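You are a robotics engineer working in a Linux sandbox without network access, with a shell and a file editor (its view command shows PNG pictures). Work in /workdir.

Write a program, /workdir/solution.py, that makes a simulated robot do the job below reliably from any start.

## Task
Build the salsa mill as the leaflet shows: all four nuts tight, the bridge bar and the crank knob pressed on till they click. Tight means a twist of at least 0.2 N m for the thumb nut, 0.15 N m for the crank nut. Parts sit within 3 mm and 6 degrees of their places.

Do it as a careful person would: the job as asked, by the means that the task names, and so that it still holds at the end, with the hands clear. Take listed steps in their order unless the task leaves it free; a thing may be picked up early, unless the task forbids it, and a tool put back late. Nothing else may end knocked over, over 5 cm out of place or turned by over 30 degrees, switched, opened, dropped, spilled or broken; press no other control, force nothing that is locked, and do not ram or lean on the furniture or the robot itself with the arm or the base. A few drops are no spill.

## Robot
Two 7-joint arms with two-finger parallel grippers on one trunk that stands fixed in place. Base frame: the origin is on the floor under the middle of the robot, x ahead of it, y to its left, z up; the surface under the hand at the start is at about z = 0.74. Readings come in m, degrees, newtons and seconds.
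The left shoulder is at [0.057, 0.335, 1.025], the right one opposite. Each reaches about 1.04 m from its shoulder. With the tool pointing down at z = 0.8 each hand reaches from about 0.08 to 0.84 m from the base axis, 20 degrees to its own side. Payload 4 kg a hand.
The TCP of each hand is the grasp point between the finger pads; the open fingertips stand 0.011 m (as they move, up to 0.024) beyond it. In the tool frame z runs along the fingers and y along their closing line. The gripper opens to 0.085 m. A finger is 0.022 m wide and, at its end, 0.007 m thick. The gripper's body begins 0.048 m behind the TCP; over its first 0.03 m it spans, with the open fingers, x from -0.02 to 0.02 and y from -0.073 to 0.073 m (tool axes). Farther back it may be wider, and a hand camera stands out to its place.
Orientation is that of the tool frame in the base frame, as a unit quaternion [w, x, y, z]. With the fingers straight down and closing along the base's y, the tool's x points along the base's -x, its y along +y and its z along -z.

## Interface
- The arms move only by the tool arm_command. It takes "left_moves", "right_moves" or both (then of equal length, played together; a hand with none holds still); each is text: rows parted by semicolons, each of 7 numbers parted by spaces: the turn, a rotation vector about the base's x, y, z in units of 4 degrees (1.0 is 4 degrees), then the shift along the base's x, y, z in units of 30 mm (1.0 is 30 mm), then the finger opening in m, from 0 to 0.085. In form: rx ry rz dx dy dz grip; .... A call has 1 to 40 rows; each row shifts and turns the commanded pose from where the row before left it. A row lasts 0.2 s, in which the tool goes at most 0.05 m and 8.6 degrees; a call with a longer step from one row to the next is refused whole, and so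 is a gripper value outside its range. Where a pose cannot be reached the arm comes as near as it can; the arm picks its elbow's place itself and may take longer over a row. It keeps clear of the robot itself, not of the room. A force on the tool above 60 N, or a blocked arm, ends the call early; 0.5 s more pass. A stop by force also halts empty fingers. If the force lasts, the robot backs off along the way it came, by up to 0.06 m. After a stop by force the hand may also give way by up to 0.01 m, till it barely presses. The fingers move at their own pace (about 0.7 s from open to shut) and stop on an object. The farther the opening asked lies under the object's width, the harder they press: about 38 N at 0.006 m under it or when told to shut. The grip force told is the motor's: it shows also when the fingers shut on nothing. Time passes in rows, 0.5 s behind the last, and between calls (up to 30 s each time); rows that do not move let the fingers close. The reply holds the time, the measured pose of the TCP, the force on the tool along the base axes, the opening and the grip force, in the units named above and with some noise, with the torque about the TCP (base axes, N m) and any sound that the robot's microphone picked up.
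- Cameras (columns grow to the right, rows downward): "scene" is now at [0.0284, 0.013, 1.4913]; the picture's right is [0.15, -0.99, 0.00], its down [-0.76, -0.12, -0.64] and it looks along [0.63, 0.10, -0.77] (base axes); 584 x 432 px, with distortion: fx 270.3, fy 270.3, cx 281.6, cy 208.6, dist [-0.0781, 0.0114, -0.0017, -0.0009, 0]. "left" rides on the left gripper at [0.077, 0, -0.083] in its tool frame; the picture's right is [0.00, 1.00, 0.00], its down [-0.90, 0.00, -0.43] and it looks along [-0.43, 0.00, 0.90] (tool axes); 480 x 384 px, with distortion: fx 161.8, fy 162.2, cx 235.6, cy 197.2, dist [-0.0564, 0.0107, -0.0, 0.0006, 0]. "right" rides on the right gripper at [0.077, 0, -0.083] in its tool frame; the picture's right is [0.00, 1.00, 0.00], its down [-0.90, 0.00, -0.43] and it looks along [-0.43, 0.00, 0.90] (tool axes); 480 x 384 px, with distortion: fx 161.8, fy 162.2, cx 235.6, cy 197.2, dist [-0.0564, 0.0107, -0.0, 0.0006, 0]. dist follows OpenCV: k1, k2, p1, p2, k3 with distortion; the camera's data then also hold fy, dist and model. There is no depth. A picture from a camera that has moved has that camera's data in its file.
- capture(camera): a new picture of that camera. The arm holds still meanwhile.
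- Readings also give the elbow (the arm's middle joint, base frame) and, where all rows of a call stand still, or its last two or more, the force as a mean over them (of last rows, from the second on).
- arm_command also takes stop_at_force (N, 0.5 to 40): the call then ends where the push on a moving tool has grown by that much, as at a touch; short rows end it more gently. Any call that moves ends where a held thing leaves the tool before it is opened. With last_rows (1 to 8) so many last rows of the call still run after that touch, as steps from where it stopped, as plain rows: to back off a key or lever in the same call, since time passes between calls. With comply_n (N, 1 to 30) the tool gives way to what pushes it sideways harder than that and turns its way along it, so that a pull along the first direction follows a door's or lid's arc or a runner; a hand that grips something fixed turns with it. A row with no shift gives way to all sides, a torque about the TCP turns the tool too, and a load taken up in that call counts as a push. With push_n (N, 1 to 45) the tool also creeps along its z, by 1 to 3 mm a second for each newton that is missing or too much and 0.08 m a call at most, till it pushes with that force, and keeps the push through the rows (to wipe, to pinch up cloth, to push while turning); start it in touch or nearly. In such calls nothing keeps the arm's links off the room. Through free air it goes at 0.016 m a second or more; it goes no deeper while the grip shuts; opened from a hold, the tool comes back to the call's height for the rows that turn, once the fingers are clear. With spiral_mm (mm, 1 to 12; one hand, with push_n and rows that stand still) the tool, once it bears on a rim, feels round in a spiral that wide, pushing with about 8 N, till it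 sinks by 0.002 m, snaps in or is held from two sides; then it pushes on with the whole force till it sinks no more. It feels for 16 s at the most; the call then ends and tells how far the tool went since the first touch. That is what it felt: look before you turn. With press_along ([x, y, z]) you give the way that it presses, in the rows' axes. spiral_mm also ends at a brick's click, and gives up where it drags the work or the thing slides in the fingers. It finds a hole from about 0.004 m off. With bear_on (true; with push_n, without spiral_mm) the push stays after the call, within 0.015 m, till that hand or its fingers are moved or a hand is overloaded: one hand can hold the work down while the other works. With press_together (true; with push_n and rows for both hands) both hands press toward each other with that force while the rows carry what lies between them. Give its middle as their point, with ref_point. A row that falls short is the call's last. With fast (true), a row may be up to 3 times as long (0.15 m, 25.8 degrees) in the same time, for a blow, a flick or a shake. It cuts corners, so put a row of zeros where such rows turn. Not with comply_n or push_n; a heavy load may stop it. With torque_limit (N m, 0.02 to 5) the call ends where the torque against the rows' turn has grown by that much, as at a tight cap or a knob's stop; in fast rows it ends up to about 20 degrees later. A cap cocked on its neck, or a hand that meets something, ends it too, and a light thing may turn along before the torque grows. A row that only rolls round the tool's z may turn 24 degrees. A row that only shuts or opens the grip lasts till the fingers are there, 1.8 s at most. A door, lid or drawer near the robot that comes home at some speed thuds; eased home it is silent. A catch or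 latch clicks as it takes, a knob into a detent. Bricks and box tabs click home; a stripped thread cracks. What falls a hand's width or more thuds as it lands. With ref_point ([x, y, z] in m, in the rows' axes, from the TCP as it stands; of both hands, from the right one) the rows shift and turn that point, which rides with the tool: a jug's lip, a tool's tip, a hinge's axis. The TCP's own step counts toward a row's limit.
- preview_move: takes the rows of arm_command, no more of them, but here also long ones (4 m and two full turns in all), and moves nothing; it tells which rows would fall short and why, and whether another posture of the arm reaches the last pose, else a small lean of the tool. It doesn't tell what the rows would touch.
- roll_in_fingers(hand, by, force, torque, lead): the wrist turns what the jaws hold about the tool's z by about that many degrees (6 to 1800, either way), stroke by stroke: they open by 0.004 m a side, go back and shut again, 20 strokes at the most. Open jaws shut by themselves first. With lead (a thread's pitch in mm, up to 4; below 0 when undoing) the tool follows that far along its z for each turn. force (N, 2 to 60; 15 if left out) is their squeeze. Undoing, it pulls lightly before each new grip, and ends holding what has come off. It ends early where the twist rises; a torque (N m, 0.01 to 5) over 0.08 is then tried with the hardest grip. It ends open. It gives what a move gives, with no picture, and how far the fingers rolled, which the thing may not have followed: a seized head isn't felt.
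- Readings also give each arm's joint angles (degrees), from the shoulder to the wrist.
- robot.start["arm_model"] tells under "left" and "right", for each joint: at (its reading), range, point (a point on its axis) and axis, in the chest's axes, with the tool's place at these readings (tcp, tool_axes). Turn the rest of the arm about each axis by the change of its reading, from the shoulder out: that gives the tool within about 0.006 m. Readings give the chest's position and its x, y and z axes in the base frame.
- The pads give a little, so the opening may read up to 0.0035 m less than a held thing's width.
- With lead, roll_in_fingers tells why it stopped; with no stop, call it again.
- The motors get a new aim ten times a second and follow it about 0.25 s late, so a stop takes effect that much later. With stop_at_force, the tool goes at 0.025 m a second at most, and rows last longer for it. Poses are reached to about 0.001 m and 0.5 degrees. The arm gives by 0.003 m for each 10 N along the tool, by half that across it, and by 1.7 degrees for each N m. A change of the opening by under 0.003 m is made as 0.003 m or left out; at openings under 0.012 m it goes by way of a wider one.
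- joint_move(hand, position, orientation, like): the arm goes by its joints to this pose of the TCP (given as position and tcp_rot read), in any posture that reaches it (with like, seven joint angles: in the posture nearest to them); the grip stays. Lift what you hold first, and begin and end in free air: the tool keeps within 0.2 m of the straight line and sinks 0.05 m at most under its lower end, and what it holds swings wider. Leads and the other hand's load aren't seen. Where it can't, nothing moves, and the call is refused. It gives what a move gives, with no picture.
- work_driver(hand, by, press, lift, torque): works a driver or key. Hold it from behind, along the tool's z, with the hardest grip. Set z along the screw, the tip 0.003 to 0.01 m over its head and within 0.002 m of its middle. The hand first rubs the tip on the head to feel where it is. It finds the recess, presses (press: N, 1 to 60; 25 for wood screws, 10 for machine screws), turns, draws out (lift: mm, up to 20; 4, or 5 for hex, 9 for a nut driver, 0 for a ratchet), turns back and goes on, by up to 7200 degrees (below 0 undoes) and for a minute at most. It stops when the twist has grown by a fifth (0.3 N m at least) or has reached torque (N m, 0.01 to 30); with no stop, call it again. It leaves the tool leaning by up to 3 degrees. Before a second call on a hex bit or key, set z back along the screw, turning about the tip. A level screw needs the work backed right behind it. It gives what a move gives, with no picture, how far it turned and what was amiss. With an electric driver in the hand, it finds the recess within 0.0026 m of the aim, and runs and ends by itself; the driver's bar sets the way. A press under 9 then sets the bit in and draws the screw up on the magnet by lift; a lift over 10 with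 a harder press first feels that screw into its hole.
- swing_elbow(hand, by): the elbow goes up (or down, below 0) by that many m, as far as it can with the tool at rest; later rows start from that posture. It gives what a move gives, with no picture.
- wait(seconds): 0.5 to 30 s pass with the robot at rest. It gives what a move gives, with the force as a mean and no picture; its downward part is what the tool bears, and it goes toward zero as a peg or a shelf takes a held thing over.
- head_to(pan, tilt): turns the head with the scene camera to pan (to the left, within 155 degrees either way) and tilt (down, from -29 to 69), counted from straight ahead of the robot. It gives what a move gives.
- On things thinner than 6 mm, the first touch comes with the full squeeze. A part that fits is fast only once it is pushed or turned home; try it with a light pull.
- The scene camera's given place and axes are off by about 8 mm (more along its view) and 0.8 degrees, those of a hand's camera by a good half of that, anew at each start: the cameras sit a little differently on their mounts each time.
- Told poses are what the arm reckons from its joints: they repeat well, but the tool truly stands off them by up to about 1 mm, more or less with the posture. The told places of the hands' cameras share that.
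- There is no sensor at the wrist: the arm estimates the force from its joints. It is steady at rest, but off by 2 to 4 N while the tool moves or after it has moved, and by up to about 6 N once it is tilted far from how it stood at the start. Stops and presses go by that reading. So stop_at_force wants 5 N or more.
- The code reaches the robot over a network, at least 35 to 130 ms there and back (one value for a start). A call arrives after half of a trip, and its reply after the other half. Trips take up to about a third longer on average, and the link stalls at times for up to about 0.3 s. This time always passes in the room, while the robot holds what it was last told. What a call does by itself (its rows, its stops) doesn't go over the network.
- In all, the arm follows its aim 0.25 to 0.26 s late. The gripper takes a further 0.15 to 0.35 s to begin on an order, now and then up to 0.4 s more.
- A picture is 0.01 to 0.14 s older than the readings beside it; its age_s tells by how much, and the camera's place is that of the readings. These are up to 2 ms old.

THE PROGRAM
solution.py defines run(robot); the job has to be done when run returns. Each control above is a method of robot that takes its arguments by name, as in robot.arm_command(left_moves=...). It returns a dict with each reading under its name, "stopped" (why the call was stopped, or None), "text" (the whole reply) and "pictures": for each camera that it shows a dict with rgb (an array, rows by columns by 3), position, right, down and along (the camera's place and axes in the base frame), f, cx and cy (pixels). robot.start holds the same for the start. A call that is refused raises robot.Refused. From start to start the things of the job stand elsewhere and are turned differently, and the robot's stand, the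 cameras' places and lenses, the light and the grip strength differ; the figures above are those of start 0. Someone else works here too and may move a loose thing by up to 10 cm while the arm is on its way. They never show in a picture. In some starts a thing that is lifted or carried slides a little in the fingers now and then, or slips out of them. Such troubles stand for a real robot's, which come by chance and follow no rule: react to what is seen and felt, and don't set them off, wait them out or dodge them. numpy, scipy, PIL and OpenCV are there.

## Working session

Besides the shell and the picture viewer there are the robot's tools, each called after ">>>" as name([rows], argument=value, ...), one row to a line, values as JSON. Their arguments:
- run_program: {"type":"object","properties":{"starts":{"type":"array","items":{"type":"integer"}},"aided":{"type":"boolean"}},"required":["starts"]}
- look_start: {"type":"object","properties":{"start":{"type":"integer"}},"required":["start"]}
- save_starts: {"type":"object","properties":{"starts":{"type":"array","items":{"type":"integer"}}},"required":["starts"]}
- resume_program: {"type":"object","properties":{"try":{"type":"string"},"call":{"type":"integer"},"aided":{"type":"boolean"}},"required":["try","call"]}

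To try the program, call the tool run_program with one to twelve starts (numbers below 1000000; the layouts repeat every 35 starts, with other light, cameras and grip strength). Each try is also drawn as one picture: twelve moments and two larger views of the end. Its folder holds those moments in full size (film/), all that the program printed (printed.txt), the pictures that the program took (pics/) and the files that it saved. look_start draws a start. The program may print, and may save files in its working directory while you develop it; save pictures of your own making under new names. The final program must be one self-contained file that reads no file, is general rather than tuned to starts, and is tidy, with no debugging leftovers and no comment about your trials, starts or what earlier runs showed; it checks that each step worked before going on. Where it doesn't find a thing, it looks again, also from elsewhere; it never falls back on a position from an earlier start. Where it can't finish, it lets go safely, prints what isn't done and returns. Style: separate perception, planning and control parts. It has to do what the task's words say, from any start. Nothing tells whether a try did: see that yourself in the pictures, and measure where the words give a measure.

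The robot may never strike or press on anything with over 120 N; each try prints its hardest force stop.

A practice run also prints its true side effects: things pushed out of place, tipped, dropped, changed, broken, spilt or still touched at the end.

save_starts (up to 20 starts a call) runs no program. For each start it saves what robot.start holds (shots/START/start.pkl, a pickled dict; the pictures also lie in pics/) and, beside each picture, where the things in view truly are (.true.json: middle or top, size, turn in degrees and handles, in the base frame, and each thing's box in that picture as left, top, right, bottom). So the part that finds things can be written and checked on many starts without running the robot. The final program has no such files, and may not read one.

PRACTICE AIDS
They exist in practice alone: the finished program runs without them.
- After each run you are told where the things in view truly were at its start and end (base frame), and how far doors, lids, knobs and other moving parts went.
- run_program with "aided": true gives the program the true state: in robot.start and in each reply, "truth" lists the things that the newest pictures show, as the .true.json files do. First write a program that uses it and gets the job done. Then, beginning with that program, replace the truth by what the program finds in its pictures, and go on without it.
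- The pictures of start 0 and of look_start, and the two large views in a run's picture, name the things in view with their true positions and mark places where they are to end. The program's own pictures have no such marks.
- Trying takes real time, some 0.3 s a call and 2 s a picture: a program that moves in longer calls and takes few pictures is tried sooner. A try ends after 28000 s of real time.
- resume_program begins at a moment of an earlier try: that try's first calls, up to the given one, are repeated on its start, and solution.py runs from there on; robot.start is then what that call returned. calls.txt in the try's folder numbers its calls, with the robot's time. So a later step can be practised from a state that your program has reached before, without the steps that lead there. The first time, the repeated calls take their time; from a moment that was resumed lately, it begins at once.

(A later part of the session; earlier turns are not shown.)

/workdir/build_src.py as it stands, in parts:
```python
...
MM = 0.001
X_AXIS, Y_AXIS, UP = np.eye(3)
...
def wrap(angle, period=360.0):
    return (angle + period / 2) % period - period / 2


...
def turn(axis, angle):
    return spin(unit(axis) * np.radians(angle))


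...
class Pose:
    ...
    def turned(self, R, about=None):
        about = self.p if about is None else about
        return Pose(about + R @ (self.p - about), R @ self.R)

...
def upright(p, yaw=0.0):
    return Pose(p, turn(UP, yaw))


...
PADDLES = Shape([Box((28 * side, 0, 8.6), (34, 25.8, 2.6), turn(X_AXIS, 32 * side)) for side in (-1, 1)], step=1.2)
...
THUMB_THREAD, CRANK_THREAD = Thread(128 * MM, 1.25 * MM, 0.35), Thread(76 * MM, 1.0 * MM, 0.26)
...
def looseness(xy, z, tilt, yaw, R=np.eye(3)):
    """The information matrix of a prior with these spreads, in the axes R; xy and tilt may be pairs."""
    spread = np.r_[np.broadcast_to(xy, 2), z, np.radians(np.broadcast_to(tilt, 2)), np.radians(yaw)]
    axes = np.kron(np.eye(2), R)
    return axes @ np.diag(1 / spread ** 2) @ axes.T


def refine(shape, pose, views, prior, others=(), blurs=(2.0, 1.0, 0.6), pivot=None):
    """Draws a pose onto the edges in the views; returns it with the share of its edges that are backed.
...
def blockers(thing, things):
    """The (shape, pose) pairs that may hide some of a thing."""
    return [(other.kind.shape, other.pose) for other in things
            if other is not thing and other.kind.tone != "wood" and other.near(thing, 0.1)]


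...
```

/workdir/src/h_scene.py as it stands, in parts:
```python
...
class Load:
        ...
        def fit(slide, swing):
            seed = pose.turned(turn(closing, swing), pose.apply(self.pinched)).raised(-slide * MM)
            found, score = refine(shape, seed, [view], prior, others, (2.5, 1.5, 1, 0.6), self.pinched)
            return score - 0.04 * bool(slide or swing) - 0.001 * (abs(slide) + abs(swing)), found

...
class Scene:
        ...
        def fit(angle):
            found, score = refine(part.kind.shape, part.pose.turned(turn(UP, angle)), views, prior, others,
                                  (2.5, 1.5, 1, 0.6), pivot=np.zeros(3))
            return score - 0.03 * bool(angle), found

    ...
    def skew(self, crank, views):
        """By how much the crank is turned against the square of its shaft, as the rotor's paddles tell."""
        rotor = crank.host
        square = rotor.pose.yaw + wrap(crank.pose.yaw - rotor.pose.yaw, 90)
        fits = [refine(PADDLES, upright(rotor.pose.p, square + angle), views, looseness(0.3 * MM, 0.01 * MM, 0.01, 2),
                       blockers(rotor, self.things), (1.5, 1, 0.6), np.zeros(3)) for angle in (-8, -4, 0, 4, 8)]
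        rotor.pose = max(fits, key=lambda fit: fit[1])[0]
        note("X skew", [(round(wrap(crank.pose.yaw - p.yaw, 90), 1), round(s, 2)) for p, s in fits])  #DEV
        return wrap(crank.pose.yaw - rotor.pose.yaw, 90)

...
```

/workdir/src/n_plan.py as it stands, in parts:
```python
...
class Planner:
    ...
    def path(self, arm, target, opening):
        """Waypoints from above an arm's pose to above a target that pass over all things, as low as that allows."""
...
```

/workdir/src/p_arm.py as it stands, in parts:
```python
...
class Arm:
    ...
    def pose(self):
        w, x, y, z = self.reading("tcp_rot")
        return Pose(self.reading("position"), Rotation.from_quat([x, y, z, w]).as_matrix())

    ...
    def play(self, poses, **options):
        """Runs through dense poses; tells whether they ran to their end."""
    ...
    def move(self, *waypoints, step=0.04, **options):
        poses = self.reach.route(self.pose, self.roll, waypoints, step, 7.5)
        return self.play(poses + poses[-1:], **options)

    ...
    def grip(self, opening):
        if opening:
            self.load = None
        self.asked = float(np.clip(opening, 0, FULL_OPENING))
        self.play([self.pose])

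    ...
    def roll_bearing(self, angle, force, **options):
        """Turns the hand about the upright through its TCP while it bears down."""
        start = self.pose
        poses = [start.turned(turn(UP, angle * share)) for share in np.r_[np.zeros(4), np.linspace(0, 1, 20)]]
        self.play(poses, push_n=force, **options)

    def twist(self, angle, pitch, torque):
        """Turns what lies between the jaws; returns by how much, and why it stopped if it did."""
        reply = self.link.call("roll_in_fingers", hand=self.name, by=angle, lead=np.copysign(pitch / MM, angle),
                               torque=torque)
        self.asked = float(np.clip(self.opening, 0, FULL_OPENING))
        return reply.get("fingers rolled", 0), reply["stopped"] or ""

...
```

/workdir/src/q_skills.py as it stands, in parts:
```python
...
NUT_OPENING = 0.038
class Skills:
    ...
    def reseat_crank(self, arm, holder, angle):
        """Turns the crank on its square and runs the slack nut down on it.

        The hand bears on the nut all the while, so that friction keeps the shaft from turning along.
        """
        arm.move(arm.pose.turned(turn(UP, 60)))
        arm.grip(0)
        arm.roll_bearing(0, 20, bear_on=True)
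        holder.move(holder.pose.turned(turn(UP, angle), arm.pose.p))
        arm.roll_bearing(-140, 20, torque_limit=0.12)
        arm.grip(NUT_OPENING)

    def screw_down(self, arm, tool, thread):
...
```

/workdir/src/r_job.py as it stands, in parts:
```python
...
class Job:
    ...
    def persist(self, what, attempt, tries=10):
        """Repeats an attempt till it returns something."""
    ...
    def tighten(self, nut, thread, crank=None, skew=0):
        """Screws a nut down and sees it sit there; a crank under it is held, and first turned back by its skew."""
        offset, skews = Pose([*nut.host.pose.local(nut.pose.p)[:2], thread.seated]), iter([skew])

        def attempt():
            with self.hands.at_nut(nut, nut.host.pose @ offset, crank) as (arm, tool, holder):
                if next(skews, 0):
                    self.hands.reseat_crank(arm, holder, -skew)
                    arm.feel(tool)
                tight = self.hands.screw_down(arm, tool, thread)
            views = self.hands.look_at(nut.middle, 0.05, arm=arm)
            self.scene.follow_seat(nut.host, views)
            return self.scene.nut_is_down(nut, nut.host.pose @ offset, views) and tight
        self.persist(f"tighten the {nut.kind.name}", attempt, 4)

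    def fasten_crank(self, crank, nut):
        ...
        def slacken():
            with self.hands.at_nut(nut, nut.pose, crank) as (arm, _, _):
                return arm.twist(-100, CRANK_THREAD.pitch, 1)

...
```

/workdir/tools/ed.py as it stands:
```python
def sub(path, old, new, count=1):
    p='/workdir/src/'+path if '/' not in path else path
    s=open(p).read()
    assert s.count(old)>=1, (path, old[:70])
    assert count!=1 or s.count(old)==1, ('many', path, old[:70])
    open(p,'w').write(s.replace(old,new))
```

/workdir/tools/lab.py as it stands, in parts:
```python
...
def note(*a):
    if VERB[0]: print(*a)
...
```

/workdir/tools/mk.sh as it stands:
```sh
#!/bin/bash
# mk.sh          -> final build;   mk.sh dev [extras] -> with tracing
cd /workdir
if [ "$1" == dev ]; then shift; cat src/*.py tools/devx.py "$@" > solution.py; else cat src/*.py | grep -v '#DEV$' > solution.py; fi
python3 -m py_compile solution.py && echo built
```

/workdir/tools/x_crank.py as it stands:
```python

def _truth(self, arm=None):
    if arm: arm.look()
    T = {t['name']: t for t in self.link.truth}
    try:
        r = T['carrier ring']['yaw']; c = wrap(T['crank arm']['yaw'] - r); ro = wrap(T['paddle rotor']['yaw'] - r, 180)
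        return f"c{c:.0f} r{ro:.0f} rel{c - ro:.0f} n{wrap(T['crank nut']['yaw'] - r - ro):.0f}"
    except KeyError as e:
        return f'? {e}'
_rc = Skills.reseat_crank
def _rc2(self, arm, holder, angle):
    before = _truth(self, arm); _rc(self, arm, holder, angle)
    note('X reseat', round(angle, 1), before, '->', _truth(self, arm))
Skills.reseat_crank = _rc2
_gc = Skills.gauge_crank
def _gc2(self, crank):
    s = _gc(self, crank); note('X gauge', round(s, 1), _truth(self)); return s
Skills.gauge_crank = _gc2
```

```bash
cd /workdir; cp -r src src_backup_c; python3 - <<'E'
import sys; sys.path.insert(0,'tools')
from ed import sub
sub('h_scene.py','''        fits = [refine(PADDLES, upright(rotor.pose.p, square + angle), views, looseness(0.3 * MM, 0.01 * MM, 0.01, 2),
                       blockers(rotor, self.things), (1.5, 1, 0.6), np.zeros(3)) for angle in (-8, -4, 0, 4, 8)]
        rotor.pose = max(fits, key=lambda fit: fit[1])[0]
        note("X skew", [(round(wrap(crank.pose.yaw - p.yaw, 90), 1), round(s, 2)) for p, s in fits])  #DEV
''','''        fits = [refine(PADDLES, upright(rotor.pose.p, square + angle), views, looseness(MM, MM, 0.01, 2),
                       blockers(rotor, self.things), (2, 1.5, 1, 0.6), np.zeros(3)) for angle in range(-9, 10, 3)]
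        rotor.pose = upright(rotor.pose.p, max(fits, key=lambda fit: fit[1])[0].yaw)
''')
sub('r_job.py','arm.twist(-100,','arm.twist(-250,')
sub('r_job.py','''        self.persist(f"tighten the {nut.kind.name}", attempt, 4)''','''        self.persist(f"tighten the {nut.kind.name}", attempt, 6)''')
sub('q_skills.py','''        The hand bears on the nut all the while, so that friction keeps the shaft from turning along.
        """
        arm.move(arm.pose.turned(turn(UP, 60)))
        arm.grip(0)
        arm.roll_bearing(0, 20, bear_on=True)
        holder.move(holder.pose.turned(turn(UP, angle), arm.pose.p))
        arm.roll_bearing(-140, 20, torque_limit=0.12)
        arm.grip(NUT_OPENING)
''','''        The hand bears on the nut meanwhile, so that friction keeps the shaft from turning along.
        """
        wound_back = arm.pose.turned(turn(UP, 65))
        for stroke in range(4):
            arm.move(wound_back)
            arm.grip(0)
            arm.roll_bearing(0, 20, bear_on=True)
            if stroke == 0:
                holder.move(holder.pose.turned(turn(UP, angle), arm.pose.p))
            still_slack = arm.roll_bearing(-130, 20, torque_limit=CRANK_THREAD.torque)
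            arm.grip(NUT_OPENING)
            if not still_slack:
                break
''')
sub('p_arm.py','''        """Turns the hand about the upright through its TCP while it bears down."""''','''        """Turns the hand about the upright through its TCP while it bears down; tells whether it turned all the way."""''')
sub('p_arm.py','''        self.play(poses, push_n=force, **options)''','''        return self.play(poses, push_n=force, **options)''')
E
cat src/n_plan.py
```

```text
# ======================================================================================
# Planning: what to do with which hand
# ======================================================================================

FULL_OPENING = 0.085
PICK_LIFT = 0.04
HOVER = 0.022
SQUEEZES = (0.0, 2.5 * MM)  # how far the hand may be planned to push past things


class Seat:
    """Where a thing is to be set down: at one of these offsets from a host, or from the origin if there is none.

    It meets the host `engage` above the seat, and slides home by itself from `slack` above it.
    """

    def __init__(self, host, offsets, engage=0.0, slack=3 * MM):
        self.host, self.offsets, self.engage, self.slack = host, offsets, engage, slack

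    def goal(self, offset):
        return self.host.pose @ offset if self.host else offset

    def nearest_goal(self, thing):
        """Of the poses that count as seated, the one most like the thing's."""
        return min(map(self.goal, self.offsets), key=lambda goal: misplacement(thing, goal))

    def is_near(self, thing):
        return norm(thing.pose.p - self.nearest_goal(thing).p) < 0.01


def seat_on(host, z, engage, slack, at=(0, 0), yaws=range(0, 360, 15)):
    """A seat on a part of the mill, from measures in millimetres."""
    return Seat(host, [upright(np.r_[at, z] * MM, yaw) for yaw in yaws], engage * MM, slack * MM)


def misplacement(thing, goal):
    """How far a thing is from a goal; up to 1 it counts as being there."""
    def error(pose):
        angle = turn_between(pose, goal) if thing.kind.period else angle_between(pose.axis, goal.axis)
        offset = (pose.p - goal.p) / MM
        return max(norm(offset[:2]) / 3.5, abs(offset[2]) / 4.5, angle / (10 if thing.kind.shape.radius < 0.06 else 5))
    return min(map(error, alike_poses(thing)))


class Transfer:
    """A plan to grasp a thing, which stands at `start`, with an arm and to set it down at an offset of a seat."""

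    def __init__(self, arm, thing, start, grasp, seat, offset):
        self.arm, self.thing, self.start, self.grasp, self.seat, self.offset = arm, thing, start, grasp, seat, offset
        self.opening = self.cost = None

    def resembles(self, other):
        mine, theirs = self.start @ self.grasp.tool, other.start @ other.grasp.tool
        return self.arm is other.arm and norm(mine.p - theirs.p) < 0.012 and turn_between(mine, theirs) < 25

    def key_poses(self):
        pick, place = self.start @ self.grasp.tool, self.seat.goal(self.offset) @ self.grasp.tool
        return [backed_off(pick), pick, pick.raised(PICK_LIFT), place.raised(self.seat.engage + HOVER), place,
                backed_off(place)]


def pose_key(pose):
    return np.round(np.r_[pose.p * 2000, pose.R[:, 1:].ravel() * 100]).astype(int).tobytes()


class Planner:
    """Chooses arms, grasps, viewpoints and paths. Its costs are about 1 for each thing that is slightly awkward."""

    def __init__(self, scene, arms):
        self.scene, self.arms = scene, arms
        self.keep_clear, self.failed, self.put_aside = [], [], []

    def room(self, without=None):
        return Room([thing for thing in self.scene.things if thing is not without])

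    def strain(self, arm, tool):
        """The arm's strain, with its wrist kept over the table and on its own side."""
        wrist = tool.p - arm.reach.hand * tool.axis
        crossing = -arm.side * wrist[1]
        if not self.scene.low[1] - 0.08 < wrist[1] < self.scene.high[1] + 0.08 or crossing > 0.22 or wrist[0] < 0.17:
            return np.inf
        return arm.reach.strain(tool) + (max(crossing, 0) / 0.15) ** 2 + (max(0.27 - wrist[0], 0) / 0.07) ** 2

    def effort(self, arm, tool, rise):
        """The cost of working at a pose, if nothing were in the way."""
        lean = angle_between(tool.axis, -UP)
        if lean > 70:
            return np.inf
        poses = tool, tool.raised(rise), backed_off(tool)
        return sum(self.strain(arm, pose) for pose in poses) / 2 + (lean / 50) ** 2

    @staticmethod
    def crowding(room, tool, width, opening, own, squeeze=0.0):
        """The cost of how near the hand comes to things: open along its axis, shut straight up and down."""
        others = room.around(tool.p)
        both = np.vstack([others, own])
        tests = [(tool, opening, both), (tool, width, others),
                 *[(backed_off(tool, back), opening, both) for back in (0.013, 0.026, 0.04)],
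                 *[(tool.raised(rise), width, others) for rise in (0.02, 0.045, 0.08, 0.12)],
                 *[(backed_off(tool).raised(rise), opening, both) for rise in (0.03, 0.07)]]
        gap = np.inf
        for test in tests:
            gap = min(gap, room.gap(*test))
            if gap < -squeeze:
                return np.inf
        return (max(3 * MM - gap, 0) / (1.7 * MM)) ** 2 + (max(7 * MM - gap, 0) / (6 * MM)) ** 2

    def transfers(self, thing, seat, squeeze=0.0, room=None, held=None):
        """Yields ways to bring a thing to a seat, best first. A thing in hand is given with its (arm, grasp)."""
        room, efforts, crowdings = room or self.room(thing), {}, {}
        rise, cloud = seat.engage + HOVER, thing.kind.shape.cloud
        if held:
            picks = [(0.0, held[0], thing.pose, held[1])]
        else:
            picks = [(grasp.cost + self.effort(arm, start @ grasp.tool, PICK_LIFT), arm, start, grasp)
                     for start in alike_poses(thing) for grasp in grasps(thing.kind)
                     if start.R[2] @ grasp.tool.axis < -0.34 for arm in self.arms]
        queue, order = [], itertools.count()

        def add_goals(cost, arm, start, grasp, opening):
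            roll = arm.reach.posture(start @ grasp.tool)[4]
            for offset in seat.offsets:
                tool = seat.goal(offset) @ grasp.tool
                key = arm, pose_key(tool)
                if key not in efforts:
                    efforts[key] = self.effort(arm, tool, rise), arm.reach.posture(tool)[4]
                plan = Transfer(arm, thing, start, grasp, seat, offset)
                plan.opening = opening
                push(cost + efforts[key][0] + abs(efforts[key][1] - roll) / 250, check_goal, plan)

        def check_pick(cost, arm, start, grasp):
            cost += 2 * sum(map(Transfer(arm, thing, start, grasp, seat, None).resembles, self.failed))
            for penalty, gap in ((0, 7 * MM), (0.5, 4.5 * MM), (1.0, 3 * MM)):
                opening = max(grasp.width + 2 * gap, 0.013)
                crowding = self.crowding(room, start @ grasp.tool, grasp.width, opening, start.apply(cloud), squeeze)
                if crowding < 1 or gap == 3 * MM or np.isfinite(crowding) and penalty:
                    return push(cost + penalty + crowding, add_goals, arm, start, grasp, opening)

        def check_goal(cost, plan):
            goal = seat.goal(plan.offset)
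            key = pose_key(goal @ plan.grasp.tool)
            if key not in crowdings:
                crowdings[key] = self.crowding(room, goal @ plan.grasp.tool, plan.grasp.width,
                                               release_opening(plan.grasp.width), goal.apply(cloud), squeeze)
            push(cost + crowdings[key], None, plan)

        def push(cost, step, *arguments):
            if cost < 14:
                heapq.heappush(queue, (cost, next(order), step, arguments))

        for cost, *pick in picks:
            push(cost, *((add_goals, *pick, None) if held else (check_pick, *pick)))
        while queue:
            cost, _, step, arguments = heapq.heappop(queue)
            if step:
                step(cost, *arguments)
            else:
                arguments[0].cost = cost
                yield arguments[0]

    def spare_seat(self, thing, up, toward=None):
        """A seat on free ground near a thing, or on its way to a point, where it rests with this direction up."""
        room, radius = self.room(thing), thing.kind.shape.radius
        resting = top_view(thing.kind, tuple(up))[0]
        outline = resting.apply(thing.kind.shape.cloud)
        x, y = np.moveaxis(room.places, 2, 0)
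        margin = np.min([x - self.scene.low[0], y - self.scene.low[1], self.scene.high[1] - y], axis=0)
        free = np.min([room.free_radius(), margin - 0.015,
                       *[norm(room.places - point[:2], axis=2) - 0.125 for point in self.keep_clear]], axis=0)
        fits = {yaw: room.fits(upright((0, 0, 0), yaw).apply(outline), free > 0.006) for yaw in range(0, 360, 30)}
        cost = (norm(room.places - (thing.middle if toward is None else (thing.middle + toward) / 2)[:2], axis=2)
                + 2 * np.maximum(np.abs(x - 0.52) - 0.08, 0) + 5 * np.maximum(radius + 0.035 - free, 0)
                + np.where(np.any(list(fits.values()), axis=0), 0, np.inf) + 20 * np.maximum(x - 0.72, 0))
        offsets = []
        for _ in range(3):
            cell = np.unravel_index(np.argmin(cost), cost.shape)
            offsets += [upright([*room.places[cell], room.floor[cell]], yaw) @ resting for yaw in fits if fits[yaw][cell]]
            cost[norm(room.places - room.places[cell], axis=2) < 0.1] = np.inf
        return Seat(None, offsets)

    def spare_seats(self, thing, toward=None):
        """Seats to put a thing aside on: upright, or on its side if it is far from upright now."""
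        sideways = [up for up in thing.kind.rests if abs(up[2]) < 0.2 and thing.pose.axis[2] < 0.5]
        return (self.spare_seat(thing, up, toward) for up in [UP] + sideways[:1])

    def ways_aside(self, thing):
        """Yields ways to put a thing on free ground; at last also those that brush past other things."""
        for squeeze in SQUEEZES:
            for seat in self.spare_seats(thing):
                yield from itertools.islice(self.transfers(thing, seat, squeeze), 4)

    def seat_for_load(self, arm):
        """A seat on free ground for what an arm holds; a little above the ground if the fingers reach below it."""
        thing = arm.load.thing
        grounds = [*self.spare_seats(thing), self.spare_seat(thing, thing.pose.R[2])]
        seats = [Seat(None, [offset.raised(gap * MM) for offset in ground.offsets])
                 for gap, ground in itertools.product((0, 4, 8, 16), grounds)]
        return next((seat for seat in seats if any(self.transfers(thing, seat, held=(arm, arm.load.grasp)))), seats[-1])

    def regrasps(self, thing, seat, squeeze):
        """Moves to free ground from where a thing is easier to bring to its seat; they bear the cost of both."""
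        room, plans = self.room(thing), []
        for spare in self.spare_seats(thing, seat.goal(seat.offsets[0]).p):
            goals = []
            for plan in itertools.islice(self.transfers(thing, spare, squeeze, room), 200):
                goal = spare.goal(plan.offset)
                if len(goals) < 5 and all(norm(goal.p - other.p) > 0.05 or angle_between(goal.axis, other.axis) > 50
                                          for other in goals):
                    goals.append(goal)
                    onward = next(self.transfers(Thing(thing.kind, goal), seat, squeeze, room), None)
                    if onward or goal.tilt < thing.pose.tilt - 30:
                        plan.seat = Seat(None, [plan.offset])
                        plan.cost += 2.5 + 1.5 * self.put_aside.count(thing) + (onward.cost if onward else 8)
                        plans.append(plan)
        return plans

    def next_moves(self, thing, seat):
        """Yields moves that bring a thing nearer to its seat, best first.

        They go straight to the seat, or to a spare place to grasp it anew, or clear a neighbour out of the way.
        """
        for squeeze in SQUEEZES:
            direct = list(itertools.islice(self.transfers(thing, seat, squeeze), 6))
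            yield from (plan for plan in direct if plan.cost < 5)
            yield from sorted([plan for plan in direct if plan.cost >= 5] + self.regrasps(thing, seat, squeeze),
                              key=lambda plan: plan.cost)
            for other in self.scene.loose():
                if other is not thing and other.near(thing, 0.04) and not squeeze:
                    room = Room([third for third in self.scene.things if third not in (thing, other)])
                    if any(next(self.transfers(thing, place, room=room), None)
                           for place in (seat, *self.spare_seats(thing))):
                        self.keep_clear.append(thing.middle)
                        yield from self.ways_aside(other)

    def upright_tools(self, point, opening, own, arms=None, yaws=None):
        """(cost, arm, tool) for the fingertips at a point with the tool upright, best first."""
        room = Room([thing for thing in self.scene.things if thing is not own])
        options = []
        for arm, yaw in itertools.product(arms or self.arms, yaws or range(0, 360, 15)):
            tool = Pose(point + UP * tip_depth(opening), tool_rotation(yaw))
            cost = self.effort(arm, tool, 0.02) + abs(arm.reach.posture(tool)[4]) / 100
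            if np.isfinite(cost):
                cost += self.crowding(room, tool, opening, opening, np.zeros((0, 3)), 2 * MM)
            options.append((cost + norm((point - arm.reach.shoulder)[:2]) * 5, arm, tool))
        return sorted((option for option in options if np.isfinite(option[0])), key=lambda option: option[0])

    def nearest_arm(self, point):
        return min(self.arms, key=lambda arm: norm(point - arm.reach.shoulder))

    def viewpoints(self, arm, point, distance, count, yaws=range(0, 360, 20)):
        """Poses in free air from which an arm's camera sees a point from well apart."""
        room, body = self.room(arm.load and arm.load.thing), arm.body(FULL_OPENING)
        outward, options = (point - arm.reach.shoulder) * [1, 1, 0], []
        for yaw, lean in itertools.product(yaws, (0,) if arm.load else (0, 20, 38)):
            tool = backed_off(Pose(point, tool_rotation(yaw, lean_toward(outward, lean))), distance)
            lift = max(room.lift_needed(tool, body), 0)
            tool = tool.raised(lift)
            for pull in (0, 0.04, 0.08, 0.14):
                near = tool.shifted(-unit(outward) * pull)
                near = near.raised(max(room.lift_needed(near, body), 0))
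                cost = self.strain(arm, near) + lean / 40 + (near.p[2] - tool.p[2] + lift + pull) / 0.04
                if np.isfinite(cost):
                    options.append((cost, near, near.apply(NOMINAL_MOUNT.p) - point, arm.reach.posture(near)[4]))
                    break
        chosen, roll = [], arm.roll
        for _ in range(count if options else 0):
            best = min(options, key=lambda option: option[0] + abs(option[3] - roll) / 200 + sum(
                (max(48 - angle_between(option[2], other[2]), 0) / 14) ** 2 for other in chosen))
            chosen.append(best)
            roll = best[3]
        return [option[1] for option in chosen]

    def path(self, arm, target, opening):
        """Waypoints from above an arm's pose to above a target that pass over all things, as low as that allows."""
        room, body, start = self.room(arm.load and arm.load.thing), arm.body(opening), arm.pose
        straight = [start] + arm.reach.route(start, arm.roll, [target], 0.03, 7)
        inward = unit((arm.reach.shoulder - (start.p + target.p) / 2) * [1, 1, 0])
        options = []
        for pull in (0, 0.08, 0.16, -0.08):
            poses = [pose.shifted(inward * pull * np.sin(np.pi * i / (len(straight) - 1)))
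                     for i, pose in enumerate(straight)]
            lows = np.array([pose.p[2] + room.lift_needed(pose, body) for pose in poses])
            if not arm.load:
                far = norm((target.p - start.p)[:2]) > 0.12
                lows[1:-1] = np.max([lows, [pose.p[2] for pose in poses], [far * 0.87] * len(poses)], axis=0)[1:-1]
            lows = ndimage.maximum_filter1d(lows, 3)
            lows[[0, -1]] = np.maximum(lows[[0, -1]], [start.p[2], target.p[2]])
            heights = np.minimum(np.maximum.accumulate(lows), np.maximum.accumulate(lows[::-1])[::-1])
            poses = [pose.raised(height - pose.p[2]) for pose, height in zip(poses, heights)]
            beyond = sum(not arm.reach.shortest < arm.reach.posture(pose)[0] < arm.reach.longest for pose in poses)
            options.append((beyond + abs(pull) + 1.5 * heights.max(), pull, poses))
            if not beyond and not pull and heights.max() < max(start.p[2], target.p[2]) + 0.05:
                break
        return min(options)[2]

    def crank_holds(self, crank):
        """(cost, arm, tool) for fingers that straddle the pin of a crank at this pose from outside, best first."""
        options = []
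        for arm, swing, lean in itertools.product(self.arms, (0, -15, 15, -30, 30), (55, 65)):
            outward = heading(crank.yaw + swing)
            R = tool_rotation(azimuth(outward) + 180, lean_toward(-outward, lean))
            tool = backed_off(Pose(crank.apply(np.array([64, 0, 22]) * MM), R), 0.012)
            cost = (self.strain(arm, tool) + self.strain(arm, backed_off(tool, 0.05)) + abs(swing) / 25 + lean / 50
                    + abs(wrap(azimuth(outward) - 105 * arm.side)) / 40)
            options.append((cost, arm, tool))
        return sorted(options, key=lambda option: option[0])

    def ring_yaws(self, base):
        """The ring's yaws on the base that leave the crank where one hand can hold it, best first."""
        costs = {yaw: self.crank_holds(base.pose @ upright(UP * 0.181, yaw))[0][0] for yaw in (0, 120, 240)}
        return [yaw for yaw in sorted(costs, key=costs.get) if costs[yaw] <= min(costs.values()) + 0.7]

    def mill_site(self, base):
        """Where the base should stand for upright hands to reach all its nuts; None if they do so already."""
        def spare_reach(points, z):
            wrists = np.concatenate([points, np.full((*points.shape[:-1], 1), z)], axis=-1)
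            return np.array([arm.reach.longest - norm(wrists + UP * arm.reach.hand - arm.reach.shoulder, axis=-1)
                             for arm in self.arms])

        def shortfall(centres, angles):
            rods = centres[:, None] + ROD_CIRCLE * MM * np.array([heading(angle)[:2] for angle in angles])
            return 0.02 - np.minimum(spare_reach(rods, 0.925).max(0).min(1), spare_reach(centres, 0.985).min(0))

        here = base.pose.p[:2]
        if shortfall(here[None], base.pose.yaw + np.array([90, 210, 330]))[0] <= 0:
            return None
        sites = here + np.stack(np.meshgrid(np.arange(-0.28, 0, 0.01), np.arange(-0.1, 0.101, 0.01)), -1).reshape(-1, 2)
        sites = sites[sites[:, 0] > self.scene.low[0] + 0.1]
        cost = norm(sites - here, axis=1) + 6 * np.maximum(shortfall(sites, range(0, 360, 20)) + 0.015, 0)
        for board in self.room().boards:
            ways = [np.c_[here + (sites - here) * share, np.full(len(sites), BOARD_Z)] for share in (0.25, 0.5, 0.75, 1)]
            gaps = np.min([board.kind.shape.bodies[0].distance(board.pose.local(way)) for way in ways], axis=0)
            cost += 2 * np.maximum(0.125 - gaps, 0) + 6 * np.maximum(0.1 - gaps, 0)
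        return np.r_[sites[np.argmin(cost)], base.pose.p[2]] if len(sites) else None


def dragged(base, rod, shift):
    """The pose of the base after a straight shift by one of its rods, which swings round to lead the way."""
    lag = wrap(azimuth(shift) - azimuth(base.R @ rod))
    left = 2 * np.degrees(np.arctan(np.tan(np.radians(lag) / 2) * np.exp(-norm(shift) / (ROD_CIRCLE * MM))))
    return base.turned(turn(UP, lag - left)).shifted(shift)


def release_opening(width):
    return max(width + 9 * MM, 0.014)
```

```bash
cd /workdir; tools/mk.sh dev tools/x_crank.py; cat tools/devx.py | head -70
```

```text
built


# ---- development only ----
import pickle, os, time
np.set_printoptions(precision=4, suppress=True, linewidth=170)
_call = Link.call
_N = [0, time.time()]
def _logged(self, name, **kw):
    r = _call(self, name, **kw)
    _N[0] += 1
    if r.get('truth'): self.truth = r['truth']
    with open('trace.txt', 'a') as f:
        if name == 'preview_move':
            if 'every row is in reach' not in r['text']: print(f"#{_N[0]} preview", r['text'][:400].replace('\n', ' | '), file=f)
        elif name != 'capture':
            h = 'left' if 'left_moves' in kw or kw.get('hand') == 'left' else 'right' if 'right_moves' in kw or 'hand' in kw else getattr(self, 'h', 'left')
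            self.h = h
            extra = [l for l in r['text'].split('\n') if not l.startswith(('left_', 'right_', 't:', 'chest', 'head', 'left joints allow', 'right joints allow'))]
            opts = ' '.join(f'{k[:4]}={v}' for k, v in kw.items() if not k.endswith('_moves') and k != 'hand')
            n = kw.get(h + '_moves', '').count(';') + 1
            print(f"#{_N[0]} t={r['t']:.0f} {h[0]} {name[:4]}{n} {opts} p={mm(r[h+'_position'], 1)} F={r[h+'_wrist_force']} Tz={r[h+'_torque'][2]} w={r[h+'_gripper_width']*1e3:.1f} q={[round(x) for x in r[h+'_joint angles']]}", extra or '', file=f)
        else:
            print(f"#{_N[0]} pic {kw['camera'][0]}", file=f)
    if name == 'capture':
        h = kw['camera']; os.makedirs('v', exist_ok=True); a = getattr(self, 'arms', {}).get(h)
        pickle.dump({'pic': r['pictures'][h], 'tcp': self.readings.get(h+'_position'), 'w': self.readings.get(h+'_gripper_width'), 'hand': h,
                     'mount': a and (a.camera.mount.p, a.camera.mount.R), 'grey': a and a.camera.grey, 'truth': r.get('truth'),
                     'things': [(t.kind.name, t.pose.p, t.pose.R, t.host and _S[0].things.index(t.host)) for t in _S[0].things],
                     'bounds': (_S[0].low, _S[0].high),
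                     'load': a and a.load and (_S[0].things.index(a.load.thing), a.load.hold.p, a.load.hold.R, a.load.pinched, a.load.width)}, open(f'v/{_N[0]:04d}.pkl', 'wb'))
    return r
Link.call = _logged
_init = Arm.__init__
def _init2(self, link, name, *a):
    _init(self, link, name, *a); link.arms = {**getattr(link, 'arms', {}), name: self}
Arm.__init__ = _init2
_S = []
_sinit = Scene.__init__
def _sinit2(self): _sinit(self); _S.append(self)
Scene.__init__ = _sinit2
def mm(v, d=0): return '(' + ' '.join(f'{x*1e3:.{d}f}' for x in np.ravel(v)) + ')'
def note(*a):
    with open('trace.txt', 'a') as f: print(f'== #{_N[0]} [{time.time()-_N[1]:.0f}/{time.process_time():.0f}]', *[str(x).replace('np.float64', '') for x in a], file=f)
```

>>> run_program(starts=[11,46,20,21,22,23,24], aided=true)

```text
start 11: the program ran to its end; ended at 2776 s after 982 calls; force stops 0; side effects: none; picture: runs/023_start11/film.png
truly, at the start (base frame, m): mill base middle [0.544, 0.101, 0.814], turned -89.0 degrees; catch bowl middle [0.348, 0.243, 0.781], turned 49.0 degrees; mill leg middle [0.636, 0.272, 0.802], turned -85.0 degrees; mill leg middle [0.576, 0.267, 0.802], turned -85.0 degrees; mill leg middle [0.516, 0.262, 0.802], turned -85.0 degrees; carrier ring middle [0.553, 0.441, 0.772], turned -85.0 degrees; hopper middle [0.614, -0.101, 0.789], turned -5.0 degrees; sieve disc middle [0.438, -0.093, 0.765], turned -91.0 degrees; paddle rotor middle [0.431, -0.285, 0.795], turned 26.0 degrees; coil spring middle [0.435, -0.343, 0.763], turned 162.0 degrees; crank arm middle [0.34, -0.282, 0.78], turned -91.0 degrees; thumb nut middle [0.306, 0.45, 0.753], turned 75.0 degrees; thumb nut middle [0.418, 0.495, 0.76], turned 50.0 degrees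; thumb nut middle [0.311, 0.375, 0.751], turned 41.0 degrees; bridge bar middle [0.344, -0.128, 0.768], turned -91.0 degrees; crank nut middle [0.502, -0.359, 0.752], turned -172.0 degrees
truly, at the end (base frame, m): mill base middle [0.545, 0.109, 0.814], turned -94.0 degrees; catch bowl middle [0.547, 0.108, 0.789], turned 29.0 degrees; mill leg middle [0.625, 0.104, 0.81], turned -109.0 degrees; mill leg middle [0.501, 0.041, 0.81], turned -123.0 degrees; mill leg middle [0.51, 0.18, 0.81], turned -94.0 degrees; carrier ring middle [0.558, 0.108, 0.868], turned -93.0 degrees; hopper middle [0.545, 0.108, 0.885], turned 87.0 degrees; sieve disc middle [0.545, 0.109, 0.865], turned -86.0 degrees; paddle rotor middle [0.545, 0.109, 0.898], turned 87.0 degrees; crank arm middle [0.544, 0.076, 0.936], turned -92.0 degrees; thumb nut middle [0.501, 0.042, 0.876], turned 88.0 degrees; thumb nut middle [0.625, 0.103, 0.876], turned -19.0 degrees; thumb nut middle [0.51, 0.18, 0.876], turned -98.0 degrees; bridge bar middle [0.545, 0.108, 0.912], turned -93.0 degrees; crank nut middle [0.545, 0.108, 0.939], turned -179.0 degrees; crank knob middle [0.542, 0.044, 0.952], turned -87.0 degrees
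put the crank nut in its place: the crank nut slipped out of the fingers.
The salsa mill is built.

start 46: the program ran to its end; ended at 2385 s after 873 calls; force stops 0; side effects: none; picture: runs/023_start46/film.png
truly, at the start (base frame, m): mill base middle [0.544, 0.101, 0.814], turned -89.0 degrees; catch bowl middle [0.348, 0.243, 0.781], turned 49.0 degrees; mill leg middle [0.636, 0.272, 0.802], turned -85.0 degrees; mill leg middle [0.576, 0.267, 0.802], turned -85.0 degrees; mill leg middle [0.516, 0.262, 0.802], turned -85.0 degrees; carrier ring middle [0.553, 0.441, 0.772], turned -85.0 degrees; hopper middle [0.614, -0.101, 0.789], turned -5.0 degrees; sieve disc middle [0.438, -0.093, 0.765], turned -91.0 degrees; paddle rotor middle [0.431, -0.285, 0.795], turned 26.0 degrees; coil spring middle [0.435, -0.343, 0.763], turned 162.0 degrees; crank arm middle [0.34, -0.282, 0.78], turned -91.0 degrees; thumb nut middle [0.306, 0.45, 0.753], turned 75.0 degrees; thumb nut middle [0.418, 0.495, 0.76], turned 50.0 degrees; thumb nut middle [0.311, 0.375, 0.751], turned 41.0 degrees; bridge bar middle [0.344, -0.128, 0.768], turned -91.0 degrees; crank nut middle [0.502, -0.359, 0.752], turned -172.0 degrees
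truly, at the end (base frame, m): mill base middle [0.55, 0.127, 0.814], turned -104.0 degrees; catch bowl middle [0.55, 0.126, 0.789], turned 19.0 degrees; mill leg middle [0.628, 0.107, 0.81], turned -120.0 degrees; mill leg middle [0.495, 0.07, 0.81], turned -134.0 degrees; mill leg middle [0.528, 0.203, 0.81], turned -104.0 degrees; carrier ring middle [0.562, 0.123, 0.868], turned -104.0 degrees; hopper middle [0.549, 0.124, 0.885], turned 76.0 degrees; sieve disc middle [0.549, 0.124, 0.865], turned -87.0 degrees; paddle rotor middle [0.549, 0.124, 0.898], turned 169.0 degrees; coil spring middle [0.55, 0.125, 0.896], turned -107.0 degrees; crank arm middle [0.581, 0.118, 0.936], turned -10.0 degrees; thumb nut middle [0.495, 0.069, 0.876], turned 100.0 degrees; thumb nut middle [0.628, 0.107, 0.876], turned -52.0 degrees; thumb nut middle [0.528, 0.204, 0.876], turned -145.0 degrees; bridge bar middle [0.549, 0.124, 0.912], turned -104.0 degrees; crank nut middle [0.55, 0.124, 0.939], turned -131.0 degrees
tighten the crank nut: something is in the left hand's way.
Not done: could not tighten the crank nut; the leaflet's later steps are left undone.

start 20: the program ran to its end; ended at 2795 s after 1019 calls; force stops 0; side effects: none; picture: runs/023_start20/film.png
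truly, at the start (base frame, m): mill base middle [0.695, 0.096, 0.814], turned 91.0 degrees; catch bowl middle [0.52, 0.107, 0.769], turned -81.0 degrees; mill leg middle [0.788, 0.272, 0.802], turned -95.0 degrees; mill leg middle [0.728, 0.278, 0.802], turned -95.0 degrees; mill leg middle [0.668, 0.284, 0.802], turned -95.0 degrees; carrier ring middle [0.736, 0.453, 0.772], turned -95.0 degrees; hopper middle [0.687, -0.14, 0.789], turned -90.0 degrees; sieve disc middle [0.543, -0.092, 0.765], turned -90.0 degrees; paddle rotor middle [0.542, -0.264, 0.795], turned -166.0 degrees; coil spring middle [0.421, 0.152, 0.751], turned 179.0 degrees; crank arm middle [0.45, -0.284, 0.78], turned -90.0 degrees; thumb nut middle [0.594, 0.427, 0.76], turned -145.0 degrees; thumb nut middle [0.405, 0.368, 0.748], turned 1.0 degrees; thumb nut middle [0.605, 0.366, 0.76], turned 37.0 degrees; bridge bar middle [0.45, -0.13, 0.768], turned -90.0 degrees; crank nut middle [0.644, -0.378, 0.748], turned -139.0 degrees
truly, at the end (base frame, m): mill base middle [0.537, 0.094, 0.814], turned 89.0 degrees; catch bowl middle [0.537, 0.094, 0.789], turned -80.0 degrees; mill leg middle [0.576, 0.025, 0.81], turned -121.0 degrees; mill leg middle [0.456, 0.095, 0.81], turned -121.0 degrees; carrier ring middle [0.526, 0.094, 0.868], turned 89.0 degrees; hopper middle [0.537, 0.093, 0.885], turned -91.0 degrees; sieve disc middle [0.536, 0.092, 0.865], turned -62.0 degrees; paddle rotor middle [0.537, 0.092, 0.898], turned -93.0 degrees; coil spring middle [0.537, 0.093, 0.896], turned 178.0 degrees; crank arm middle [0.538, 0.125, 0.936], turned 87.0 degrees; thumb nut middle [0.578, 0.163, 0.876], turned 145.0 degrees; thumb nut middle [0.457, 0.095, 0.876], turned -78.0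 degrees; thumb nut middle [0.576, 0.025, 0.876], turned -3.0 degrees; bridge bar middle [0.537, 0.093, 0.912], turned -91.0 degrees; crank nut middle [0.537, 0.093, 0.939], turned -122.0 degrees; crank knob middle [0.54, 0.157, 0.952], turned -90.0 degrees
The salsa mill is built.

start 21: the program ran to its end; ended at 2537 s after 892 calls; force stops 0; side effects: none; picture: runs/023_start21/film.png
truly, at the start (base frame, m): mill base middle [0.698, 0.16, 0.814], turned -88.0 degrees; catch bowl middle [0.486, 0.3, 0.781], turned 33.0 degrees; mill leg middle [0.78, 0.315, 0.802], turned -90.0 degrees; mill leg middle [0.72, 0.315, 0.802], turned -90.0 degrees; mill leg middle [0.66, 0.315, 0.802], turned -90.0 degrees; carrier ring middle [0.712, 0.49, 0.772], turned -90.0 degrees; hopper middle [0.727, -0.064, 0.789], turned 93.0 degrees; sieve disc middle [0.589, -0.038, 0.765], turned -91.0 degrees; paddle rotor middle [0.548, -0.326, 0.752], turned -73.0 degrees; coil spring middle [0.675, -0.316, 0.751], turned 163.0 degrees; crank arm middle [0.493, -0.229, 0.78], turned -91.0 degrees; thumb nut middle [0.482, 0.571, 0.76], turned -110.0 degrees; thumb nut middle [0.57, 0.508, 0.76], turned -180.0 degrees; thumb nut middle [0.556, 0.613, 0.748], turned -173.0 degrees; bridge bar middle [0.496, -0.075, 0.768], turned -91.0 degrees; crank nut middle [0.716, -0.34, 0.748], turned 7.0 degrees
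truly, at the end (base frame, m): mill base middle [0.549, 0.122, 0.814], turned -133.0 degrees; catch bowl middle [0.55, 0.122, 0.789], turned 19.0 degrees; mill leg middle [0.474, 0.098, 0.81], turned -117.0 degrees; mill leg middle [0.567, 0.2, 0.81], turned -102.0 degrees; carrier ring middle [0.538, 0.117, 0.868], turned 107.0 degrees; hopper middle [0.548, 0.12, 0.885], turned 107.0 degrees; sieve disc middle [0.549, 0.119, 0.865], turned -72.0 degrees; paddle rotor middle [0.549, 0.12, 0.898], turned 104.0 degrees; crank arm middle [0.539, 0.15, 0.936], turned 107.0 degrees; thumb nut middle [0.473, 0.098, 0.876], turned 172.0 degrees; thumb nut middle [0.567, 0.2, 0.876], turned 103.0 degrees; thumb nut middle [0.608, 0.068, 0.876], turned 82.0 degrees; bridge bar middle [0.548, 0.12, 0.912], turned -72.0 degrees; crank nut middle [0.548, 0.12, 0.939], turned 44.0 degrees; crank knob middle [0.529, 0.181, 0.952], turned -43.0 degrees; carrier board middle [0.645, 0.44, 0.758], turned -90.0 degrees
The salsa mill is built.

start 22: the program ran to its end; ended at 3378 s after 1184 calls; force stops 0; side effects: none; picture: runs/023_start22/film.png
truly, at the start (base frame, m): mill base middle [0.683, 0.033, 0.814], turned -92.0 degrees; catch bowl middle [0.523, 0.247, 0.781], turned 28.0 degrees; mill leg middle [0.78, 0.215, 0.802], turned -90.0 degrees; mill leg middle [0.72, 0.215, 0.802], turned -90.0 degrees; mill leg middle [0.66, 0.215, 0.802], turned -90.0 degrees; carrier ring middle [0.712, 0.39, 0.772], turned -90.0 degrees; hopper middle [0.737, -0.19, 0.789], turned -90.0 degrees; sieve disc middle [0.593, -0.142, 0.765], turned -90.0 degrees; paddle rotor middle [0.625, -0.457, 0.783], turned -82.0 degrees; coil spring middle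 [0.539, -0.289, 0.763], turned 63.0 degrees; crank arm middle [0.5, -0.334, 0.78], turned -90.0 degrees; thumb nut middle [0.453, 0.381, 0.748], turned -5.0 degrees; thumb nut middle [0.656, 0.512, 0.748], turned 93.0 degrees; thumb nut middle [0.702, 0.27, 0.76], turned 117.0 degrees; bridge bar middle [0.5, -0.18, 0.768], turned -90.0 degrees; crank nut middle [0.794, -0.326, 0.76], turned -167.0 degrees
truly, at the end (base frame, m): mill base middle [0.566, 0.043, 0.814], turned -48.0 degrees; catch bowl middle [0.564, 0.043, 0.789], turned 11.0 degrees; mill leg middle [0.582, -0.035, 0.81], turned -109.0 degrees; mill leg middle [0.489, 0.068, 0.81], turned -109.0 degrees; carrier ring middle [0.554, 0.046, 0.868], turned 72.0 degrees; hopper middle [0.566, 0.043, 0.885], turned -108.0 degrees; sieve disc middle [0.567, 0.042, 0.865], turned -76.0 degrees; paddle rotor middle [0.566, 0.043, 0.898], turned -108.0 degrees; crank arm middle [0.576, 0.074, 0.936], turned 72.0 degrees; thumb nut middle [0.582, -0.035, 0.876], turned -73.0 degrees; thumb nut middle [0.625, 0.096, 0.876], turned 5.0 degrees; thumb nut middle [0.49, 0.068, 0.876], turned 48.0 degrees; bridge bar middle [0.566, 0.043, 0.912], turned -108.0 degrees; crank nut middle [0.567, 0.043, 0.939], turned -136.0 degrees; crank knob middle [0.586, 0.105, 0.952], turned -177.0 degrees; carrier board middle [0.645, 0.34, 0.758], turned -90.0 degrees
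put the sieve in its place: the sieve slipped out of the fingers.
The salsa mill is built.

start 23: the program ran to its end; ended at 3344 s after 1169 calls; force stops 0; side effects: none; picture: runs/023_start23/film.png
truly, at the start (base frame, m): mill base middle [0.689, 0.15, 0.814], turned -91.0 degrees; catch bowl middle [0.505, 0.221, 0.769], turned -92.0 degrees; mill leg middle [0.78, 0.315, 0.802], turned -90.0 degrees; mill leg middle [0.72, 0.315, 0.802], turned -90.0 degrees; mill leg middle [0.66, 0.315, 0.802], turned -90.0 degrees; carrier ring middle [0.712, 0.49, 0.772], turned -90.0 degrees; hopper middle [0.77, -0.142, 0.789], turned -89.0 degrees; sieve disc middle [0.61, -0.037, 0.765], turned 172.0 degrees; paddle rotor middle [0.809, -0.323, 0.783], turned 160.0 degrees; coil spring middle [0.63, -0.268, 0.763], turned -69.0 degrees; crank arm middle [0.49, -0.235, 0.78], turned -90.0 degrees; thumb nut middle [0.478, 0.354, 0.76], turned -37.0 degrees; thumb nut middle [0.569, 0.631, 0.748], turned 87.0 degrees; thumb nut middle [0.467, 0.64, 0.748], turned -27.0 degrees; bridge bar middle [0.489, -0.081, 0.768], turned -90.0 degrees; crank nut middle [0.627, -0.163, 0.76], turned 85.0 degrees
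truly, at the end (base frame, m): mill base middle [0.554, 0.12, 0.814], turned -135.0 degrees; catch bowl middle [0.555, 0.12, 0.789], turned -92.0 degrees; mill leg middle [0.476, 0.1, 0.81], turned -120.0 degrees; mill leg middle [0.576, 0.197, 0.81], turned -105.0 degrees; carrier ring middle [0.543, 0.116, 0.868], turned 105.0 degrees; hopper middle [0.554, 0.119, 0.885], turned -76.0 degrees; sieve disc middle [0.555, 0.118, 0.865], turned -174.0 degrees; paddle rotor middle [0.554, 0.118, 0.898], turned -75.0 degrees; coil spring middle [0.554, 0.118, 0.896], turned -42.0 degrees; crank arm middle [0.545, 0.15, 0.936], turned 105.0 degrees; thumb nut middle [0.575, 0.197, 0.876], turned -95.0 degrees; thumb nut middle [0.61, 0.063, 0.876], turned 11.0 degrees; thumb nut middle [0.477, 0.1, 0.876], turned -143.0 degrees; bridge bar middle [0.554, 0.119, 0.912], turned -75.0 degrees; crank nut middle [0.553, 0.119, 0.939], turned 107.0 degrees; crank knob middle [0.536, 0.181, 0.952], turned -71.0 degrees
The salsa mill is built.

start 24: the program ran to its end; ended at 1157 s after 625 calls; force stops 0; side effects: none; picture: runs/023_start24/film.png
truly, at the start (base frame, m): mill base middle [0.704, 0.103, 0.814], turned -84.0 degrees; catch bowl middle [0.5, 0.32, 0.781], turned -52.0 degrees; mill leg middle [0.78, 0.265, 0.802], turned -90.0 degrees; mill leg middle [0.72, 0.265, 0.802], turned -90.0 degrees; mill leg middle [0.66, 0.265, 0.802], turned -90.0 degrees; carrier ring middle [0.712, 0.44, 0.772], turned -90.0 degrees; hopper middle [0.758, -0.115, 0.789], turned -1.0 degrees; sieve disc middle [0.49, 0.09, 0.753], turned 165.0 degrees; paddle rotor middle [0.846, -0.379, 0.783], turned -96.0 degrees; coil spring middle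 [0.595, -0.052, 0.763], turned -158.0 degrees; crank arm middle [0.487, -0.291, 0.78], turned -89.0 degrees; thumb nut middle [0.456, 0.467, 0.748], turned 103.0 degrees; thumb nut middle [0.497, 0.575, 0.748], turned -16.0 degrees; thumb nut middle [0.557, 0.542, 0.76], turned 172.0 degrees; bridge bar middle [0.485, -0.137, 0.768], turned -89.0 degrees; crank nut middle [0.838, -0.269, 0.748], turned 174.0 degrees
truly, at the end (base frame, m): mill base middle [0.549, 0.086, 0.814], turned -140.0 degrees; catch bowl middle [0.549, 0.085, 0.789], turned -77.0 degrees; mill leg middle [0.78, 0.265, 0.802], turned -90.0 degrees; mill leg middle [0.72, 0.265, 0.802], turned -90.0 degrees; mill leg middle [0.66, 0.265, 0.802], turned -90.0 degrees; carrier ring middle [0.712, 0.44, 0.772], turned -90.0 degrees; hopper middle [0.758, -0.115, 0.789], turned -1.0 degrees; sieve disc middle [0.552, 0.443, 0.77], turned -167.0 degrees; paddle rotor middle [0.846, -0.379, 0.783], turned -96.0 degrees; coil spring middle [0.595, -0.052, 0.763], turned -158.0 degrees; crank arm middle [0.487, -0.291, 0.78], turned -89.0 degrees; thumb nut middle [0.456, 0.467, 0.748], turned 103.0 degrees; thumb nut middle [0.497, 0.575, 0.748], turned -16.0 degrees; thumb nut middle [0.557, 0.542, 0.76], turned 172.0 degrees; bridge bar middle [0.485, -0.137, 0.768], turned -89.0 degrees; crank nut middle [0.838, -0.269, 0.748], turned 174.0 degrees
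Not done: could not put the bowl in its place; the leaflet's later steps are left undone.
```

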